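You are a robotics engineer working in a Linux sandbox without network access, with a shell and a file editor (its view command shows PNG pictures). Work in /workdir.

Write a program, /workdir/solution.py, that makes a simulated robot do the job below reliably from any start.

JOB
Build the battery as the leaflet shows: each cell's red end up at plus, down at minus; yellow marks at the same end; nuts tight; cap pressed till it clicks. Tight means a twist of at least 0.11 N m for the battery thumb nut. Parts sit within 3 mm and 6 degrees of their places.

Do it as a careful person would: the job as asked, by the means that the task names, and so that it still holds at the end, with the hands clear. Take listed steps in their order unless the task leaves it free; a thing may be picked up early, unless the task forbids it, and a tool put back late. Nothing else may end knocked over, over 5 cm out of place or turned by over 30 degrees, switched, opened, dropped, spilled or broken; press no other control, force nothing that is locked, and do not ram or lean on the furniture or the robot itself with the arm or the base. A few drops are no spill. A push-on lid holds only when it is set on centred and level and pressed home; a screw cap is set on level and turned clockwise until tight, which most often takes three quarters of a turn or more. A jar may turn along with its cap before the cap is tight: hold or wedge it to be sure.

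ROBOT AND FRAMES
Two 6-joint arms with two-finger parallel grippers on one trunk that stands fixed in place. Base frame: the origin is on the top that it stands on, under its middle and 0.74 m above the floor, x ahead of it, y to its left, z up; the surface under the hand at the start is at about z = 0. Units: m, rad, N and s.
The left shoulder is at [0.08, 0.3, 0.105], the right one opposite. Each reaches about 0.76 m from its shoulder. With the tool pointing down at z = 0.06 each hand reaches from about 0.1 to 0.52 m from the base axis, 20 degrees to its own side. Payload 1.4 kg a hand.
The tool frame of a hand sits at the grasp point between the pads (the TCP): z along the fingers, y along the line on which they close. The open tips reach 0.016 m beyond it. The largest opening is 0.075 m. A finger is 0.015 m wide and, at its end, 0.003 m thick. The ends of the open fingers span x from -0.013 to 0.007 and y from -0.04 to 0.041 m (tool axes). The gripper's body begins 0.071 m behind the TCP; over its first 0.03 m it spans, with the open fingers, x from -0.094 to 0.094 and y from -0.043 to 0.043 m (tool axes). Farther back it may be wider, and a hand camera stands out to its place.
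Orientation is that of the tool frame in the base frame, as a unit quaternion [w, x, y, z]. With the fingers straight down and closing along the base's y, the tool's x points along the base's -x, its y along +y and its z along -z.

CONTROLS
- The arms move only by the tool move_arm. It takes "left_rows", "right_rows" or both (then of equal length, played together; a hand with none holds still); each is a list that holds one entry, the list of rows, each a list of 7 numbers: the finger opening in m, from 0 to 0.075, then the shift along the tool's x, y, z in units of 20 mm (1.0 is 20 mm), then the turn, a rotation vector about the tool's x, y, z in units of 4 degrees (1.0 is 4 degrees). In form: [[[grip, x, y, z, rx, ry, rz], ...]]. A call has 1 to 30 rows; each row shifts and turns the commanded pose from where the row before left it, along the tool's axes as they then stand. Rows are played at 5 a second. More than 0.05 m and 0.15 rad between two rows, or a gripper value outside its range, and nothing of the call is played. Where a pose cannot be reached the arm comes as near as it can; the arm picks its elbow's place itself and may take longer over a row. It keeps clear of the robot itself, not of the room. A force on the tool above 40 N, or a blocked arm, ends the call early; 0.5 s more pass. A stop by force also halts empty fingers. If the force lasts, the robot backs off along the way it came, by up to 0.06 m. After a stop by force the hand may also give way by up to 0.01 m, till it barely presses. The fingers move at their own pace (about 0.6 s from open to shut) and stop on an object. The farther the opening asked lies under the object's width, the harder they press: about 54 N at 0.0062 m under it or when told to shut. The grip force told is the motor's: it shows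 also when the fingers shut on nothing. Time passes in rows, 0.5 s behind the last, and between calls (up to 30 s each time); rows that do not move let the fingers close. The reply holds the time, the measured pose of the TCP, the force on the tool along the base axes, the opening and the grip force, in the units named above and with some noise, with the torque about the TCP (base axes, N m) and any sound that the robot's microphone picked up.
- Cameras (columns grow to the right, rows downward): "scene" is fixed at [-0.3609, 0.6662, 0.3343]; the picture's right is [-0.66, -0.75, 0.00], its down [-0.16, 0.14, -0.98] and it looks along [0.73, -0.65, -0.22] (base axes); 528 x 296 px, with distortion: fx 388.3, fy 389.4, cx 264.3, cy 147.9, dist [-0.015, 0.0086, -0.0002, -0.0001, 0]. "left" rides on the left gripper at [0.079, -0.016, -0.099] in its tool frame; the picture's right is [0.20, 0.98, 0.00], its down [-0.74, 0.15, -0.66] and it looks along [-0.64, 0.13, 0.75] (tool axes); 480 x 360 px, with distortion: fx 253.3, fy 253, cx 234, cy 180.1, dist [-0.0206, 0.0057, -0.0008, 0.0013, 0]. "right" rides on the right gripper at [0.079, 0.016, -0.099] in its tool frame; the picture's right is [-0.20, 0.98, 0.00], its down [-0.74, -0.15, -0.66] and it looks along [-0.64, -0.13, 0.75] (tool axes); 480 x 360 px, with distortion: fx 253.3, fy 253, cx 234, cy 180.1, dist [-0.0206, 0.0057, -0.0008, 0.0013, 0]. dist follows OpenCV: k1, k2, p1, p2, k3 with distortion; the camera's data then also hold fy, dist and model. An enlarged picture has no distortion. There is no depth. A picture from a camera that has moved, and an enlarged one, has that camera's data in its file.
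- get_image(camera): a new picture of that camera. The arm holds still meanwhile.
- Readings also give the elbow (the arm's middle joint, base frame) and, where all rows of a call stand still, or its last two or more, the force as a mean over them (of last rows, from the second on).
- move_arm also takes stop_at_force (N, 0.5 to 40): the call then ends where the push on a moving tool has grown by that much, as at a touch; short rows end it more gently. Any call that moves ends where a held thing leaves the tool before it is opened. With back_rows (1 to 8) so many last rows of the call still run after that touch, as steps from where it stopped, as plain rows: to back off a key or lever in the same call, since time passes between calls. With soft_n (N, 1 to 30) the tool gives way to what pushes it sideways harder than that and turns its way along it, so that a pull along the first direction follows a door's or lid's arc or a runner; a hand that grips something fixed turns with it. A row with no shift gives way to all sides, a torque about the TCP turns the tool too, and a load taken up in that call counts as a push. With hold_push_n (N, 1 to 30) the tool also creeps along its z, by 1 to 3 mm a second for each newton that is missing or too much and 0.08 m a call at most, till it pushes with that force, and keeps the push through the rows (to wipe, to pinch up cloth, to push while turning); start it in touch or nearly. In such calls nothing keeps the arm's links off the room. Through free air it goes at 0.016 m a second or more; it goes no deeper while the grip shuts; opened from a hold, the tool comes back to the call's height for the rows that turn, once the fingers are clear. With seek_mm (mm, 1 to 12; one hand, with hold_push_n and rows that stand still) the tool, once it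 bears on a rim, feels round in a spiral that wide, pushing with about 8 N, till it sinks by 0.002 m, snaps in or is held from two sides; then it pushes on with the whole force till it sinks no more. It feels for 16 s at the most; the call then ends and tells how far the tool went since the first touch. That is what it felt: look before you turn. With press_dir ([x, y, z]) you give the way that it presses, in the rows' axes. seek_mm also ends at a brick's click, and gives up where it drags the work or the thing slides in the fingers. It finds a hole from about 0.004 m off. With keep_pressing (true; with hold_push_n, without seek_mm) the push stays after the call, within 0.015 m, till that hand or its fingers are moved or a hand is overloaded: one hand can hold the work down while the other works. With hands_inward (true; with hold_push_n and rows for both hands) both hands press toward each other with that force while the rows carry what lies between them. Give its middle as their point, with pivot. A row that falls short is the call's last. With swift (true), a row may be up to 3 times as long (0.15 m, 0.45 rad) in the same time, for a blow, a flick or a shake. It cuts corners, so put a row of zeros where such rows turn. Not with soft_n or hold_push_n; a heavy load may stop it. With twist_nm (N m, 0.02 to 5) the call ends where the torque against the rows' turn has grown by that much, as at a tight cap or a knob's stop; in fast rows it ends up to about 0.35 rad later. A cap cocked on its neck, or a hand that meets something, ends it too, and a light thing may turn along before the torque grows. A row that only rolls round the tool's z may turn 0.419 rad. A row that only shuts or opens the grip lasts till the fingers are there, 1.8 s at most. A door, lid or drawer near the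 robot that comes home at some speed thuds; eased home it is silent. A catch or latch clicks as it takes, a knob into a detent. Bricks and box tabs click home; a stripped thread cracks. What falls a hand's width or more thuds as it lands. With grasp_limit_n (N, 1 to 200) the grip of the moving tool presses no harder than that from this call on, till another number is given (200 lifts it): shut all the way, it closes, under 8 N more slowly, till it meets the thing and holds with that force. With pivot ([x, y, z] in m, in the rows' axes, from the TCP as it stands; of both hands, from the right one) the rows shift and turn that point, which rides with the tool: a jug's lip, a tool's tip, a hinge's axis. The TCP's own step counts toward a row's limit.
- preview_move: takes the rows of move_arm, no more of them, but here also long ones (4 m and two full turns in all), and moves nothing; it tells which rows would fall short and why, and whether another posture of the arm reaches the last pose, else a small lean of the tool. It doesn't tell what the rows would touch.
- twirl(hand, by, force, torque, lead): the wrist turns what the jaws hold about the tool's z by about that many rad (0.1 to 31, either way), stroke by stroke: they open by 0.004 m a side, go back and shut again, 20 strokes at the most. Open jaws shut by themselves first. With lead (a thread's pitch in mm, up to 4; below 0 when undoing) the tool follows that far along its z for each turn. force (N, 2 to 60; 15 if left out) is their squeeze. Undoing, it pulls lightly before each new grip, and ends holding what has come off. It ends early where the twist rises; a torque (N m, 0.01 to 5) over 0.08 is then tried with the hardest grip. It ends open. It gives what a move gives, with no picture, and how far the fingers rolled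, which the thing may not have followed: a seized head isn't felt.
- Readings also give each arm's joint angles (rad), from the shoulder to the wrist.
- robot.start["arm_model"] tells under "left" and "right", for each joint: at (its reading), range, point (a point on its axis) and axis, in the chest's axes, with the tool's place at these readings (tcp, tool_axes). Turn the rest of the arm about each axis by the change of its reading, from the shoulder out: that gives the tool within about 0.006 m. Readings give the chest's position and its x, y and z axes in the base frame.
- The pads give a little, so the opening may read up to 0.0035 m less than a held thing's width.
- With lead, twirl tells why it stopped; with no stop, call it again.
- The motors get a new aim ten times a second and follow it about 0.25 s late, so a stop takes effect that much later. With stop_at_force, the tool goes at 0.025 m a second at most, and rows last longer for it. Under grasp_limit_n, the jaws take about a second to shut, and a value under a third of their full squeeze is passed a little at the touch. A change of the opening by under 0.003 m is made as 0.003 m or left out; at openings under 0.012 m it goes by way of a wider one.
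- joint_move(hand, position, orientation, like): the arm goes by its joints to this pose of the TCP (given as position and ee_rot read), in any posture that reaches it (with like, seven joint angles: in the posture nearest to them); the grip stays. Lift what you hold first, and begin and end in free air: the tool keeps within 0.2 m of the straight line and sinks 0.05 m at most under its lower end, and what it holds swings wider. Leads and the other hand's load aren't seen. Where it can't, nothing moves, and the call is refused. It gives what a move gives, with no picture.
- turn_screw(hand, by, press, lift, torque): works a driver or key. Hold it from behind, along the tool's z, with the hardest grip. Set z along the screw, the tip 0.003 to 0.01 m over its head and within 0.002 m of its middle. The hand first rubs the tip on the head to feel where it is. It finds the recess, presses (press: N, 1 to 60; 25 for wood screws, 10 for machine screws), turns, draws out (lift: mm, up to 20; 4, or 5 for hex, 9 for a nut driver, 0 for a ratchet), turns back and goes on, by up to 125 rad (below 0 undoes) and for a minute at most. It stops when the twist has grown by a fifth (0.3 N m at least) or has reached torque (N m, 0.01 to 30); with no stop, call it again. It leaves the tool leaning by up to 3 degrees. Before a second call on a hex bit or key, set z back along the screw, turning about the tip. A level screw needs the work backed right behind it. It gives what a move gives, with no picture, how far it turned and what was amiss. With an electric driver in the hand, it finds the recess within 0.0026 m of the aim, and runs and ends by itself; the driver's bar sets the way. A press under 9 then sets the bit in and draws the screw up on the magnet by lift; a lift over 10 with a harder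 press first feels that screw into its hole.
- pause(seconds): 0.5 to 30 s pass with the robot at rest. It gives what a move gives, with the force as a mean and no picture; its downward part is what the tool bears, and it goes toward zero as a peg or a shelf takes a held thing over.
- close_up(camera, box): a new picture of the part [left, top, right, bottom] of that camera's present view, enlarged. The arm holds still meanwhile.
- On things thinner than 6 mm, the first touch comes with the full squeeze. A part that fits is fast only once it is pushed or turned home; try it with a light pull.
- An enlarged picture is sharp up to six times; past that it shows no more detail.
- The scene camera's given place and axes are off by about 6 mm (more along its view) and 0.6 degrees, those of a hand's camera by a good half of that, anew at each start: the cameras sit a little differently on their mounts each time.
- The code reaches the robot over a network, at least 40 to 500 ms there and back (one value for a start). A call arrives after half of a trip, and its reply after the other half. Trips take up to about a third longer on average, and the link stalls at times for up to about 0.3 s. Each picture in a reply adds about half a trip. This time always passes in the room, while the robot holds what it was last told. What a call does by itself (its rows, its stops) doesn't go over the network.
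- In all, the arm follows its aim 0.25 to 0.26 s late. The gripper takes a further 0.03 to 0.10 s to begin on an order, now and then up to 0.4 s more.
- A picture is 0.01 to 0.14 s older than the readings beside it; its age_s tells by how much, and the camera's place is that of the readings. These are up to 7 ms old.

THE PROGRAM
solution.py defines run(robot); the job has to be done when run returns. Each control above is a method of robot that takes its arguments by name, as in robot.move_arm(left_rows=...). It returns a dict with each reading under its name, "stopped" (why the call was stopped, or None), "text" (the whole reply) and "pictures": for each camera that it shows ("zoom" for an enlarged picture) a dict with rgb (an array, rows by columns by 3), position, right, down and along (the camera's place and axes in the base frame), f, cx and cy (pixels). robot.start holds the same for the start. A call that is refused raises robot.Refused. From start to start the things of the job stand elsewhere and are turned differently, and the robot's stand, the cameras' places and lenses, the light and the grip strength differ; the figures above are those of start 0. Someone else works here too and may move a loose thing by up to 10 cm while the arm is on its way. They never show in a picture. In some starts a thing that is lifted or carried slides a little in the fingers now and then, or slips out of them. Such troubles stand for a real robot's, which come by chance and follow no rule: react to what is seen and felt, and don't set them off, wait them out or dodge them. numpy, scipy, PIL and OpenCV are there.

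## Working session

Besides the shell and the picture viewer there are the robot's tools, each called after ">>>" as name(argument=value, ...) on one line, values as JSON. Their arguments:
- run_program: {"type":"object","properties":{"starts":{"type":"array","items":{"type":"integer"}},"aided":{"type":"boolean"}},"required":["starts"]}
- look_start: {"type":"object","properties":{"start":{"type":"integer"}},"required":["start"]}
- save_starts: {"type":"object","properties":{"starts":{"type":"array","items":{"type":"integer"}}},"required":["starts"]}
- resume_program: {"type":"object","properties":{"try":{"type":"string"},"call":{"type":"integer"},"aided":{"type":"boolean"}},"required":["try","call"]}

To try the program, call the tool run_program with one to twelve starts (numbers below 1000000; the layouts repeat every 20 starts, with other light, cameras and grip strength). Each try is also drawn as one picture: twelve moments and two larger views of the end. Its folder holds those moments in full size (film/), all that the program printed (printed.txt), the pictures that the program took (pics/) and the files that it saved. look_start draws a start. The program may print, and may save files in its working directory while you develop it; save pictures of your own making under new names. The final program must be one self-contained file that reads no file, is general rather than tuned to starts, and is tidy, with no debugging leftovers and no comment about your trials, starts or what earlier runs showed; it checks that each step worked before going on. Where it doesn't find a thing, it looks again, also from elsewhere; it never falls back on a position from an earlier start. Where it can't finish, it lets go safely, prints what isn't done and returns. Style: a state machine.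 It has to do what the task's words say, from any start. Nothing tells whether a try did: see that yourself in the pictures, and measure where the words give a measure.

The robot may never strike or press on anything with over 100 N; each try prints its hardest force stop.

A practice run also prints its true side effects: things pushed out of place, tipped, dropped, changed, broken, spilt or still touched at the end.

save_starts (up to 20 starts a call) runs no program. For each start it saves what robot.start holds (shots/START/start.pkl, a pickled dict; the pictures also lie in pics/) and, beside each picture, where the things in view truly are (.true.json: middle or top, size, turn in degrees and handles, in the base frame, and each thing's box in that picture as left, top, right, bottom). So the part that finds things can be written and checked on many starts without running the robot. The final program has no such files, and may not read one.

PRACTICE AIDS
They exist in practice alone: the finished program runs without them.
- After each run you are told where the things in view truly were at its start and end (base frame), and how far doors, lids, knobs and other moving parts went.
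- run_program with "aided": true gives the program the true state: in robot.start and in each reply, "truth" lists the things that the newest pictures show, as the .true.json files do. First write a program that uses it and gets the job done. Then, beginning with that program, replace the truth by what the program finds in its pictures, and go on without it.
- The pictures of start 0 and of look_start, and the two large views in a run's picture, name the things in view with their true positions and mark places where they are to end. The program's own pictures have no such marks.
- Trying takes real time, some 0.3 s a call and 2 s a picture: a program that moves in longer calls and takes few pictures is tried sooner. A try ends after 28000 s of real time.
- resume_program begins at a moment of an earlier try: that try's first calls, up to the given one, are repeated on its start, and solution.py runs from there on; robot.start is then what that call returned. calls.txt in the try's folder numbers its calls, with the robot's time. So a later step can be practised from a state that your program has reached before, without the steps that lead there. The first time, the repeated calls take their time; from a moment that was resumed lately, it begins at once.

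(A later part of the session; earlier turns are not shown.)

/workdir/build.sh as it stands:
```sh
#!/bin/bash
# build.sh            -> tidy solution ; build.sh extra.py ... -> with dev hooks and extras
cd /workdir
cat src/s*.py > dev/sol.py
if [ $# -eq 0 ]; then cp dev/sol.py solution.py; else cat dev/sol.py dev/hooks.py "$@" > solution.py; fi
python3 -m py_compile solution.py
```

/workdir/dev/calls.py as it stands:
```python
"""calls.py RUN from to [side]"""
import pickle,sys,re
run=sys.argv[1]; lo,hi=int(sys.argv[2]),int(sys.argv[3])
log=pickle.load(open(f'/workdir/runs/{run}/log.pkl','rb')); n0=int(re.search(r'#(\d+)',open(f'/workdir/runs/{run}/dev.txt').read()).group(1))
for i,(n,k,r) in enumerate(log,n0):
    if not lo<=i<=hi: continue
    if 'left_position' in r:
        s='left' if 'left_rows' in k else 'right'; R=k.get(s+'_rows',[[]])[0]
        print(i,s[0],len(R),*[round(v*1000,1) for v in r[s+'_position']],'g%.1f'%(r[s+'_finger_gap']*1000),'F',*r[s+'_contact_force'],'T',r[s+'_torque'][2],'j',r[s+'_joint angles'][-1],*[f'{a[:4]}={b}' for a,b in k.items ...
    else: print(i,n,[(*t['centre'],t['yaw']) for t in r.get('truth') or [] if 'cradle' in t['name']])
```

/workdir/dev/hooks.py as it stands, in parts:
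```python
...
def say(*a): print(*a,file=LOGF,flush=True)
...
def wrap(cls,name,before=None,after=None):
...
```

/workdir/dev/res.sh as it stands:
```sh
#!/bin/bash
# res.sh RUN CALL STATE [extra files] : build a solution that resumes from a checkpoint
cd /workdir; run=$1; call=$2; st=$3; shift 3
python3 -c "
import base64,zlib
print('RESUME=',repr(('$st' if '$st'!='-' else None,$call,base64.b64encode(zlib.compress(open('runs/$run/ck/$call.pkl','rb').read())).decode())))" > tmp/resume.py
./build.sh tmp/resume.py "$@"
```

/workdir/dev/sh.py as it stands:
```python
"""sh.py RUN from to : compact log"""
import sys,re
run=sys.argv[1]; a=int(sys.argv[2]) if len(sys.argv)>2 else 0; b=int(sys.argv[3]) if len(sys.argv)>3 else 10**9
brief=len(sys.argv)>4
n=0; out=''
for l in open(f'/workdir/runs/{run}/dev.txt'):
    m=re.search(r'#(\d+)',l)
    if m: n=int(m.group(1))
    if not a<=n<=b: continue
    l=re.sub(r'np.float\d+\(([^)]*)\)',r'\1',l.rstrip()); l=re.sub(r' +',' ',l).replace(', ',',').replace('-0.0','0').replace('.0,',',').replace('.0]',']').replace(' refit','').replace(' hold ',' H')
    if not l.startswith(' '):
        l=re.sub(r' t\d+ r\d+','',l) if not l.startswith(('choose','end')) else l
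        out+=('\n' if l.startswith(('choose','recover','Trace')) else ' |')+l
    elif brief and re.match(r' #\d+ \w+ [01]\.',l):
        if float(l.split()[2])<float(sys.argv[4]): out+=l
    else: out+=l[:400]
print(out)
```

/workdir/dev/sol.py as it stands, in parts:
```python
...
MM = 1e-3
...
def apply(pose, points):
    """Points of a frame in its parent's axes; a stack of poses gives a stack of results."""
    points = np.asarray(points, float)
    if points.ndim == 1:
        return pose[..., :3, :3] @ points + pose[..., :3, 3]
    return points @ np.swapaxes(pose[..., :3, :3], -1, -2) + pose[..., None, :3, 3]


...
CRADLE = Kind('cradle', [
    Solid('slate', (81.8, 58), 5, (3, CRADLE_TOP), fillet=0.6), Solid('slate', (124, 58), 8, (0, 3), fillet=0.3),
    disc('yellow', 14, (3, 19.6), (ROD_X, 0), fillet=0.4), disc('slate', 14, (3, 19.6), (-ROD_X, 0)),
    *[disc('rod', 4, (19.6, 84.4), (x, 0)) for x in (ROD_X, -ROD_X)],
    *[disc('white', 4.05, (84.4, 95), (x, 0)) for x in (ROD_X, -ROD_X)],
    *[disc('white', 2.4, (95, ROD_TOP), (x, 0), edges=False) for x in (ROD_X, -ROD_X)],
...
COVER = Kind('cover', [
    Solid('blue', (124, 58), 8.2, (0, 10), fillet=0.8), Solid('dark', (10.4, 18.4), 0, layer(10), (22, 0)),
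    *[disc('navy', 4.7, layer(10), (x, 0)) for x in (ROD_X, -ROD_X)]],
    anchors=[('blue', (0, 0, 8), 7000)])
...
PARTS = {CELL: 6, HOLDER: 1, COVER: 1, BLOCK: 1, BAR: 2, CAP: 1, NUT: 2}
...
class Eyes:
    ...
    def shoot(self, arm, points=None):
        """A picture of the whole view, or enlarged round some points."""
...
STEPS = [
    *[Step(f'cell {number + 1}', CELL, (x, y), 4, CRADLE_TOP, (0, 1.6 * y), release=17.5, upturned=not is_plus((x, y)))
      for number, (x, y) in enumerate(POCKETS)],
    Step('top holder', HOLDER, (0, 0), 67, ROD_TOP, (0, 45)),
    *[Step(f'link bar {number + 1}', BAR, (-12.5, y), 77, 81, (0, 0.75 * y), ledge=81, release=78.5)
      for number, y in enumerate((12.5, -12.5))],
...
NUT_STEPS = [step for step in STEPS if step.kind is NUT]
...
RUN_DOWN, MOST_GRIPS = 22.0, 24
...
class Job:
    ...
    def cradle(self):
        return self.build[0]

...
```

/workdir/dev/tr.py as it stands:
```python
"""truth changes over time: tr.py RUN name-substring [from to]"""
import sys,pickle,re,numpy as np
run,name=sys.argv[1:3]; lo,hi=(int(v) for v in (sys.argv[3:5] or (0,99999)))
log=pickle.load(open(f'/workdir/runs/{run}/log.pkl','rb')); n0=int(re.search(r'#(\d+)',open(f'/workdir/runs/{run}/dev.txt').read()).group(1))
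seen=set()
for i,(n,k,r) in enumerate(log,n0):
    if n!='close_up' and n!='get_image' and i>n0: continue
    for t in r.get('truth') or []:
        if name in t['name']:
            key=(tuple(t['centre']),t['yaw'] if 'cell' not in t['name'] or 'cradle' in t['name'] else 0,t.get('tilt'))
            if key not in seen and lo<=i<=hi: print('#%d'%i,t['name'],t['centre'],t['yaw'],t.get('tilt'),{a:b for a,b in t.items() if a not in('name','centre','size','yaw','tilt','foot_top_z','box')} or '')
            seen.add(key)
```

```bash
cd /workdir; python3 dev/calls.py 037_start0 1405 1416 | cut -c1-110;  python3 dev/tr.py 037_start0 cap 1390 1425;  cat > dev/x3.py <<'E'
STOP[0]=2
STEPS.remove([s for s in STEPS if s.kind is COVER][0]); RUN_DOWN=56; PARTS.pop(COVER)
for s in NUT_STEPS: s.ledge=0; s.seat=81*MM
NR=[0]
def _tell(r,job,step,stance,stroke):
    rec=REC[0]; job.eyes.shoot(stance.arm,apply(job.cradle.pose,CRADLE.corners))
    c=[t for t in rec.truth if t['name']=='cell cradle']; n=[t for t in rec.truth if t['name']=='battery thumb nut' and t['centre'][2]>.05]
    say('   EXP %.1f'%job.turned[step],[t['yaw'] for t in c],[(t['centre'][2],t['yaw']) for t in n])
    NR[0]+=r
    if NR[0]==4 or job.turned[step]>RUN_DOWN: raise Abort
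wrap(Job,'turn_nut',after=_tell)
def _fix(job): job.__dict__.setdefault('tightened',0)
wrap(Job,'run',before=lambda job,*a: _fix(job))
E
dev/res.sh 024_start0 725 - dev/x3.py
```

```text
1405 l 1 319.5 83.1 119.2 g12.9 F -0.1 0.4 -0.3 T -0.04 j 0.963 
1406 l 2 320.2 82.9 116.9 g12.9 F 1.5 0.7 1.1 T -0.03 j 0.963 
1407 l 1 319.9 83.4 114.5 g12.9 F 0.5 -0.1 1.0 T 0.0 j 0.963 
1408 l 1 320.3 82.8 112.5 g12.9 F 0.5 0.2 0.6 T -0.04 j 0.963 
1409 l 1 320.3 82.5 112.0 g12.9 F 3.5 -1.0 3.0 T -0.02 j 0.965 
1410 l 2 320.8 84.0 108.8 g12.9 F -0.1 1.0 13.9 T -0.01 j 0.963 
1411 l 2 319.8 83.2 111.3 g12.9 F 1.7 0.0 0.7 T 0.0 j 0.963 
1412 l 3 320.2 83.8 107.6 g12.9 F -1.4 1.2 21.5 T -0.01 j 0.963 
1413 l 3 319.3 82.6 111.0 g12.9 F 0.8 0.6 1.3 T -0.06 j 0.965 
1414 l 5 318.3 84.2 102.0 g12.9 F -1.9 2.5 28.2 T -0.05 j 0.963 
1415 l 5 319.2 83.1 111.5 g12.9 F -3.0 3.1 -2.0 T 0.03 j 0.963 
1416 l 3 319.3 82.9 111.3 g12.9 F -2.4 1.2 -0.9 T -0.01 j 0.963 
#1392 dust cap [0.312, 0.112, 0.097] 111.0 2 
#1401 dust cap [0.32, 0.089, 0.109] 110.0 2 
#1420 dust cap [0.315, 0.111, 0.111] 110.0 2 
#1425 dust cap [0.204, 0.301, 0.207] 88.0 18 
```

>>> resume_program(try="024_start0", call=725, aided=true)

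```text
start 0: the program ran to its end; ended at 1019 s after 53 calls; force stops 0; side effects: pack cover is still touched; picture: runs/038_start0/film.png
truly, at the start (base frame, m): round cell middle [0.218, 0.432, 0.039], turned 145.0 degrees; round cell middle [0.281, 0.441, 0.039], turned -111.0 degrees; round cell middle [0.256, 0.359, 0.039], turned -85.0 degrees; round cell middle [0.316, 0.364, 0.039], turned -85.0 degrees; round cell middle [0.275, 0.324, 0.039], turned 21.0 degrees; round cell middle [0.369, 0.241, 0.035], turned -107.0 degrees; link bar middle [0.122, -0.119, 0.005], turned -138.0 degrees; link bar middle [0.183, -0.02, 0.005], turned -99.0 degrees; top holder middle [0.272, -0.08, 0.011], turned -90.0 degrees; terminal block middle [0.322, -0.178, 0.015], turned -90.0 degrees; battery cover middle [0.362, -0.08, 0.009], turned -90.0 degrees; battery thumb nut middle [0.38, -0.178, 0.01], turned -90.0 degrees; battery thumb nut middle [0.38, -0.226, 0.01], turned -90.0 degrees; dust cap middle [0.216, -0.063, 0.011], turned 70.0 degrees; cell tray middle [0.278, 0.361, 0.01], turned -85.0 degrees; battery kit tray middle [0.304, -0.13, 0.005], turned -90.0 degrees
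truly, at the end (base frame, m): cell cradle middle [0.316, 0.117, 0.048], turned -64.0 degrees; round cell middle [0.317, 0.089, 0.039], turned -118.0 degrees; round cell middle [0.317, 0.145, 0.039], turned 72.0 degrees; link bar middle [0.323, 0.133, 0.082], turned -64.0 degrees; top holder middle [0.317, 0.117, 0.074], turned -64.0 degrees; battery cover middle [0.314, 0.12, 0.115], turned -63.0 degrees; battery thumb nut middle [0.381, -0.18, 0.01], turned -89.0 degrees; battery thumb nut middle [0.382, -0.228, 0.01], turned -89.0 degrees; dust cap middle [0.216, -0.067, 0.011], turned 71.0 degrees; battery leaflet middle [0.563, 0.082, 0.133], turned -84.0 degrees; cell tray middle [0.278, 0.361, 0.01], turned -85.0 degrees; battery kit tray middle [0.305, -0.133, 0.005], turned -89.0 degrees
ABORT Setback: the cradle is no longer where it was.
2 setbacks
```

```bash
cd /workdir; python3 dev/sh.py 038_start0 0 9999 0.5 | cut -c1-2500
```

```text
 |take #725 plan cover r0(36,-8) r0(12,7) l0(12,7) l1(33,7) |carry #738 plan cover r0(12,7) l0(12,7) l1(33,7) sink left 0.9 F 3.4 |take #754 plan cover l0(12,7) l1(33,7) |carry #765 plan cover l0(33,7) #769 cradle 0.00 n2 [0,0,0] [0,0,0] wide !! Setback: the cradle is no longer where it was.
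recover #769 |carry #773 plan cover l1(33,7) #778 cradle 0.00 n5 [-2,-1.4,0] [0,0,-2] wide !! Setback: the cradle is no longer where it was. |end #778 r165
```

```bash
cd /workdir && ls && wc -l src/* dev/*.py && cat build.sh && cat dev/res.sh && cat dev/x3.py
```

```text
__pycache__
build.sh
dev
pics
runs
shots
solution.py
src
start0
tmp
   114 src/s1_geom.py
   287 src/s2_shapes.py
   322 src/s3_vision.py
   347 src/s4_arm.py
   479 src/s5_room.py
   192 src/s6_plan.py
   130 src/s7_hands.py
   368 src/s8_job.py
    90 dev/base.py
    21 dev/bias.py
    10 dev/calls.py
    40 dev/dims.py
    22 dev/e1.py
    28 dev/e2.py
    34 dev/e3.py
    14 dev/e4.py
    35 dev/e5.py
    21 dev/e6.py
    15 dev/e7.py
    81 dev/fit.py
   105 dev/hooks.py
    81 dev/off.py
    15 dev/scale.py
    17 dev/sh.py
  2239 dev/sol.py
    12 dev/tr.py
    17 dev/vw.py
     3 dev/x1.py
     9 dev/x2.py
    13 dev/x3.py
    43 dev/x4.py
  5204 total
#!/bin/bash
# build.sh            -> tidy solution ; build.sh extra.py ... -> with dev hooks and extras
cd /workdir
cat src/s*.py > dev/sol.py
if [ $# -eq 0 ]; then cp dev/sol.py solution.py; else cat dev/sol.py dev/hooks.py "$@" > solution.py; fi
python3 -m py_compile solution.py
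#!/bin/bash
# res.sh RUN CALL STATE [extra files] : build a solution that resumes from a checkpoint
cd /workdir; run=$1; call=$2; st=$3; shift 3
python3 -c "
import base64,zlib
print('RESUME=',repr(('$st' if '$st'!='-' else None,$call,base64.b64encode(zlib.compress(open('runs/$run/ck/$call.pkl','rb').read())).decode())))" > tmp/resume.py
./build.sh tmp/resume.py "$@"
STOP[0]=2
STEPS.remove([s for s in STEPS if s.kind is COVER][0]); RUN_DOWN=56; PARTS.pop(COVER)
for s in NUT_STEPS: s.ledge=0; s.seat=81*MM
NR=[0]
def _tell(r,job,step,stance,stroke):
    rec=REC[0]; job.eyes.shoot(stance.arm,apply(job.cradle.pose,CRADLE.corners))
    c=[t for t in rec.truth if t['name']=='cell cradle']; n=[t for t in rec.truth if t['name']=='battery thumb nut' and t['centre'][2]>.05]
    say('   EXP %.1f'%job.turned[step],[t['yaw'] for t in c],[(t['centre'][2],t['yaw']) for t in n])
    NR[0]+=r
    if NR[0]==4 or job.turned[step]>RUN_DOWN: raise Abort
wrap(Job,'turn_nut',after=_tell)
def _fix(job): job.__dict__.setdefault('tightened',0)
wrap(Job,'run',before=lambda job,*a: _fix(job))
```

```bash
cd /workdir && cat src/s8_job.py
```

```text
# ---------------------------------------------------------------------------------------------
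# The job

class Step:
    """A part and its place on the cradle; heights are those of the part's underside.

    The part comes by way of a spot aside of its place to the height where it enters.  A small part
    is first rested on a ledge there.  The fingers have room down to the release height.
    """

    def __init__(self, name, kind, at, seat, entry, aside, ledge=0, release=None, upturned=False):
        self.name, self.kind, self.aside, self.ledge = name, kind, np.r_[aside, 0] * MM, ledge * MM
        self.seat, self.entry, self.release = seat * MM, entry * MM, (release or seat) * MM
        self.base = frame(np.r_[at, 0] * MM)
        if upturned:
            self.base = self.base @ frame(kind.high[2] * EZ, math.pi * EX)

    def place(self, cradle, height):
        return cradle.pose @ frame(height * EZ) @ self.base


STEPS = [
    *[Step(f'cell {number + 1}', CELL, (x, y), 4, CRADLE_TOP, (0, 1.6 * y), release=17.5, upturned=not is_plus((x, y)))
      for number, (x, y) in enumerate(POCKETS)],
    Step('top holder', HOLDER, (0, 0), 67, ROD_TOP, (0, 45)),
    *[Step(f'link bar {number + 1}', BAR, (-12.5, y), 77, 81, (0, 0.75 * y), ledge=81, release=78.5)
      for number, y in enumerate((12.5, -12.5))],
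    Step('terminal block', BLOCK, (22, 0), 77, 81, (13, 0), ledge=81),
    Step('cover', COVER, (0, 0), 81, 99, (0, 45)),
    *[Step(f'thumb nut {number + 1}', NUT, (x, 0), 91, ROD_TOP, (aside, 0), ledge=91)
      for number, (x, aside) in enumerate(((ROD_X, -55), (-ROD_X, 25)))],
    Step('dust cap', CAP, (22, 0), 91, 99, (-25, 0), ledge=91)]
NUT_STEPS = [step for step in STEPS if step.kind is NUT]
THREAD_START, THREAD_PITCH = 94.4 * MM, 0.7 * MM
RUN_DOWN, MOST_GRIPS = 22.0, 24
CAP_SNAP = 93 * MM
TIGHTENING = [NUT_STEPS[1], NUT_STEPS[0], NUT_STEPS[1]]
NUT_OPENING = 0.029
SEARCH_REACH = 5.5 * MM
HOVER = 0.109
DITHER = np.array([(0, 0, 0), (0, 0, 0), (1, 0, 0), (-1, 0, 0), (0, 1, 0), (0, -1, 0)]) * MM
PATIENCE = 14


class Job:
    """The state machine: each state does its work and gives the next one."""

    def __init__(self, robot):
        self.link = Link(robot)
        self.arms = self.link.arms
        self.room = Room(self.arms)
        self.eyes = Eyes(self.link, self.room)
        self.planner = Planner(self.room, self.eyes)
        self.hands = Hands(self.room, self.eyes)
        self.build = []
        self.part = self.stance = None
        self.turned, self.tightened = {}, 0
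        self.calibrated = self.cradle_lost = False
        self.setbacks = self.misses = 0

    @property
    def cradle(self):
        return self.build[0]

    @property
    def step(self):
        return STEPS[len(self.build) - 1]

    @property
    def holder(self):
        return next((arm for arm in self.arms if arm.held), None)

    def run(self, state=None):
        state = state or self.survey
        while state:
            try:
                state = state()
            except Setback as setback:
                print(f'Setback: {setback}.')
                self.setbacks += 1
                state = self.recover if self.setbacks < PATIENCE else self.give_up

    def survey(self):
        """Looks round from high up, maps the fixtures and finds the cradle."""
        for arm in self.arms:
            for swing in (arm.home[0], 35 * DEG, 75 * DEG):
                arm.follow([arm.joints, np.r_[swing, RAISED]])
                self.eyes.shoot(arm)
            arm.follow([arm.joints, arm.home])
        self.room.things = []
        self.eyes.map_fixtures()
        likely = sorted((guess for view in self.eyes.wide_views for guess in guesses(view, CRADLE, on_level)),
                        key=lambda guess: -guess[0])
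        for view in self.eyes.sweep([pose[:3, 3] for _, pose in likely[:2]] or [0.3 * EX]):
            self.build = detect(view, CRADLE, self.room.besides(), on_level, self.room.doubt)[:1]
            if self.build:
                self.room.things.append(self.cradle)
                return self.calibrate
        raise Setback('the cradle was not found')

    def calibrate(self):
        self.eyes.calibration.forget_place(self.cradle.pose)
        for arms, count, doubt in ((self.arms, 3, 0.015), (self.arms[::-1], 6, 0.005)):
            for arm in arms:
                self.eyes.calibrate(arm, self.cradle, count)
            self.eyes.map_fixtures()
            self.room.doubt = doubt
        self.eyes.refit_trays()
        self.calibrated = True
        return self.take_stock

    def take_stock(self):
        self.eyes.search([tray.middle for tray in self.room.of_kind(KIT_TRAY, CELL_TRAY)], PARTS)
        return self.choose_part

    def choose_part(self):
        """Picks what is to be done next, and the loose part for it."""
        if len(self.turned) == 1 and self.turned[NUT_STEPS[0]] < RUN_DOWN:
            return self.run_down
        if len(self.turned) == len(NUT_STEPS) and self.tightened < len(TIGHTENING):
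            return self.tighten
        if len(self.build) > len(STEPS):
            return self.finish
        kind = self.step.kind
        if kind in self.eyes.lacking():
            self.eyes.search([(self.part or self.cradle).middle], [kind])
        loose = [thing for thing in self.room.of_kind(kind) if thing not in self.build]
        if not loose:
            self.eyes.mirages.clear()
            raise Setback(f'no {kind.name} was found')
        up = self.step.base[:3, 2]
        self.part = min(loose, key=lambda thing: length(thing.middle - self.cradle.middle) - thing.pose[:3, 2] @ up)
        return self.take

    def take(self):
        try:
            way = self.planner.plan(self.part, self.goal(self.step))
        except Setback:
            self.eyes.forget(self.part)
            raise
        self.hands.take(self.part, way[0])
        return self.carry

    def carry(self):
        """Brings the held part to the cradle, or sets it down where it can be taken anew."""
        way = self.planner.plan(self.part, self.goal(self.step), regrasp=self.misses % 4 == 3)
        self.stance = way[0]
        if len(way) > 1:
            self.hands.set_down(self.stance)
            self.misses += self.misses % 4 == 3
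            return self.take
        arm = self.holder
        self.hands.go(arm, shifted(self.stance.tool, self.stance.place.offsets[-1]))
        self.hands.check_hold(arm)
        self.sight_build(arm)
        arm.settle(shifted(self.tool_at(self.step.entry + 9 * MM), self.aside(self.step)), 3 * MM, 2)
        return self.gauge if self.step.ledge else self.insert

    def gauge(self):
        """Rests a small part on the build, since a picture alone leaves its distance in doubt."""
        arm, step, aside = self.holder, self.step, self.aside(self.step)
        arm.glide(shifted(self.tool_at(step.ledge + 4 * MM), aside))
        arm.sink(self.height() - step.ledge, 4, beyond=6 * MM)
        self.sight_build(arm)
        self.eyes.measure_hold(arm)
        self.eyes.gauge_hold(arm, self.height() - step.ledge)
        arm.ease()
        arm.settle(shifted(self.tool_at(step.entry + 9 * MM), aside), 3 * MM, 2)
        return self.insert

    def insert(self):
        """Lines the part up with its place and feels it in."""
        arm, step = self.holder, self.step
        arm.settle(self.tool_at(step.entry + 9 * MM), 1.5 * MM)
        if step.kind is NUT:
            self.hands.turn(arm, self.part.middle, WIND_BACK, self.build)
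        arm.steer_down(self.tool_at(step.entry + 4 * MM))
        if step.kind not in (HOLDER, COVER):
            self.sight_build(arm)
        arm.steer_down(self.tool_at(step.entry + 0.5 * MM) @ frame(DITHER[self.misses % len(DITHER)]), 1.2 * MM)
        depths = {CELL: (step.release, 0), NUT: (THREAD_START, 2 * MM), CAP: (CAP_SNAP, 2 * MM)}
        depth, beyond = depths.get(step.kind, (step.seat, 3 * MM))
        if arm.sink(self.height() - depth, 4, beyond, SEARCH_REACH) > 2 * MM:
            self.miss()
        return {NUT: self.start_thread, CAP: self.press}.get(step.kind, self.release)

    def start_thread(self):
        """Turns the nut on to its rod under a light push, and tries it with a light pull."""
        arm, step = self.holder, self.step
        self.turned[step] = self.hands.turn(arm, self.part.middle, START, self.build)[0]
        heights = []
        for rise in (0, 7 * MM):
            arm.rise(rise)
            self.sight_build(arm)
            heights.append(self.height())
        if heights[1] - heights[0] > 2 * MM:
            del self.turned[step]
            self.miss()
        arm.glide(shifted(arm.pose, -5 * MM * EZ), 2 * MM)
        return self.release

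    def press(self):
        """Pushes the cap down, harder each time, till it clicks."""
        arm, clicks = self.holder, self.link.clicks
        for push in (14, 24, 34):
            joints = arm.joints
            arm.shift_push(joints, 0, push)
            arm.shift_push(joints, push, 0)
            if self.link.clicks > clicks:
                return self.release
        self.miss()

    def release(self):
        arm, step = self.holder, self.step
        self.hands.let_go(arm, self.stance.opening, 0.02)
        self.part.pose = step.place(self.cradle, self.seat(step))
        self.build.append(self.part)
        return self.check

    def check(self):
        """Looks whether the part that was let go sits in its place."""
        arm, part, step = self.stance.arm, self.part, STEPS[len(self.build) - 2]
        self.sight_build(arm)
        place = part.pose
        view = self.eyes.shoot(arm, around(part.middle, part.kind.radius + 0.005))
        self.eyes.refit(view, [part], frame(part.middle), spread(0.5, 1.5), spread(4, 8))
        part.pose = part.kind.alike(part.pose, place)
        strays = length(apply(part.pose, part.kind.hull) - apply(place, part.kind.hull)).max()
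        if strays > 2.5 * MM or part.kind in (BAR, BLOCK) and lean(inverse(place) @ part.pose) > 3.5 * DEG:
            self.build.remove(part)
            self.turned.pop(step, None)
            raise Setback(f'the {step.name} does not sit in its place')
        part.pose = place
        self.setbacks = self.misses = 0
        for arm in self.arms:
            arm.barred.clear()
        return self.choose_part

    def run_down(self):
        """Turns the first nut till it is just short of the cover, which a single nut would tilt."""
        step = NUT_STEPS[0]
        stance = self.reach_nut(step)
        for _ in range(MOST_GRIPS):
            self.turn_nut(step, stance, RUN)
            if self.turned[step] >= RUN_DOWN:
                self.hands.let_go(stance.arm, NUT_OPENING, 0.02)
                return self.choose_part
        raise Setback(f'the {step.name} does not run down')

    def tighten(self):
        """Runs a nut down till the cover drags on it, and turns it on slowly till it is fast.

        Each of the two is believed only when it shows in two grips running.
        """
        step = TIGHTENING[self.tightened]
        stance, stops = self.reach_nut(step), 3 if step in TIGHTENING[:self.tightened] else 0
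        for _ in range(MOST_GRIPS):
            stroke, fallback = (RUN, 0) if stops < 2 else (CREEP, 2)
            stops = stops + 1 if self.turn_nut(step, stance, stroke) else fallback
            if stops == 4:
                self.hands.let_go(stance.arm, NUT_OPENING, 0.02)
                self.tightened += 1
                return self.choose_part
        raise Setback(f'the {step.name} does not come tight')

    def finish(self):
        for arm in self.arms:
            self.room.park(arm)
        print('The battery is built.')

    def recover(self):
        """Gets the hands clear, and goes on from what is held and what is known."""
        if self.holder and self.step in self.turned:
            return self.release
        for arm in self.arms:
            self.hands.clear(arm)
        if not self.calibrated:
            return self.survey
        if self.cradle_lost:
            self.eyes.find_build(self.build)
            self.cradle_lost = False
        return self.carry if self.holder else self.choose_part

    def give_up(self):
        """Sets down what is held, parks the arms and tells what is left."""
        for arm in self.arms:
            try:
                if arm.held and self.step in self.turned:
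                    self.hands.let_go(arm, NUT_OPENING)
                self.hands.clear(arm)
                if arm.held:
                    self.hands.set_down(self.planner.put_aside(arm))
                self.room.park(arm)
            except Setback as setback:
                print(f'Setback: {setback}.')
        left = [step.name for step in STEPS[max(len(self.build) - 1, 0):]]
        left += [f'tightening {step.name}' for step in NUT_STEPS if step not in TIGHTENING[:self.tightened]]
        print('Not done:', ', '.join(left))

    def aside(self, step):
        """From a part's place to the spot that it comes by; a plate comes from the side of the nearer arm."""
        aside = self.cradle.pose[:3, :3] @ step.aside
        if step.kind in (HOLDER, COVER):
            aside *= np.sign(aside @ min((arm.foot - self.cradle.middle for arm in self.arms), key=length))
        return aside

    def goal(self, step):
        rise = (step.entry - step.release) * EZ
        offsets = (rise + 3 * MM * EZ, rise + 9 * MM * EZ + self.aside(step),
                   (HOVER - step.release) * EZ + self.aside(step))
        return Place(step.place(self.cradle, step.release), 0, offsets, 8 * DEG, (2.5 * MM,))

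    def seat(self, step):
        """The height at which a part that is let go comes to rest."""
        if step in self.turned:
            return max(step.seat, THREAD_START - THREAD_PITCH * self.turned[step] / (2 * math.pi))
        return step.seat

    def tool_at(self, height):
        """The tool pose that holds the part over its place."""
        place = self.part.kind.alike(self.step.place(self.cradle, height), self.part.pose)
        return place @ inverse(self.holder.hold)

    def height(self):
        return self.holder.pose[2, 3] - self.tool_at(0)[2, 3]

    def sight_build(self, arm):
        if not self.eyes.track_build(self.eyes.shoot(arm, apply(self.cradle.pose, CRADLE.corners)), self.build):
            self.cradle_lost = True
            raise Setback('the cradle is no longer where it was')

    def miss(self):
        self.misses += 1
        raise Setback(f'the {self.step.name} did not go in')

    def nut_of(self, step):
        nut = self.build[STEPS.index(step) + 1]
        nut.pose = NUT.alike(step.place(self.cradle, self.seat(step)), nut.pose)
        return nut

    def reach_nut(self, step):
        """Brings an open hand over a nut that is on its rod."""
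        stance = self.planner.stance_to_turn(self.nut_of(step))
        stance.arm.set_grip(NUT_OPENING)
        self.hands.go(stance.arm, backed_off(stance.tool, 0.02))
        return stance

    def turn_nut(self, step, stance, stroke):
        """Takes a new grip on a nut and turns it by one stroke; gives whether it resisted."""
        arm, hold = stance.arm, inverse(stance.tool) @ stance.place.pose

        def tool(height):
            return shifted(NUT.alike(self.nut_of(step).pose, arm.pose @ hold) @ inverse(hold), height * EZ)

        arm.settle(tool(14 * MM), 2.5 * MM)
        self.hands.turn(arm, self.nut_of(step).middle, WIND_BACK, self.build)
        self.sight_build(arm)
        arm.settle(tool(7 * MM), 2 * MM, 2)
        arm.settle(tool(0), 0.8 * MM)
        self.hands.grip(arm, self.nut_of(step), stance.width, NUT_OPENING)
        angle, resisted = self.hands.turn(arm, apply(arm.pose, hold[:3, 3]), stroke, self.build)
        self.turned[step] += angle
        arm.set_grip(NUT_OPENING)
        return resisted


def run(robot):
    Job(robot).run()
```

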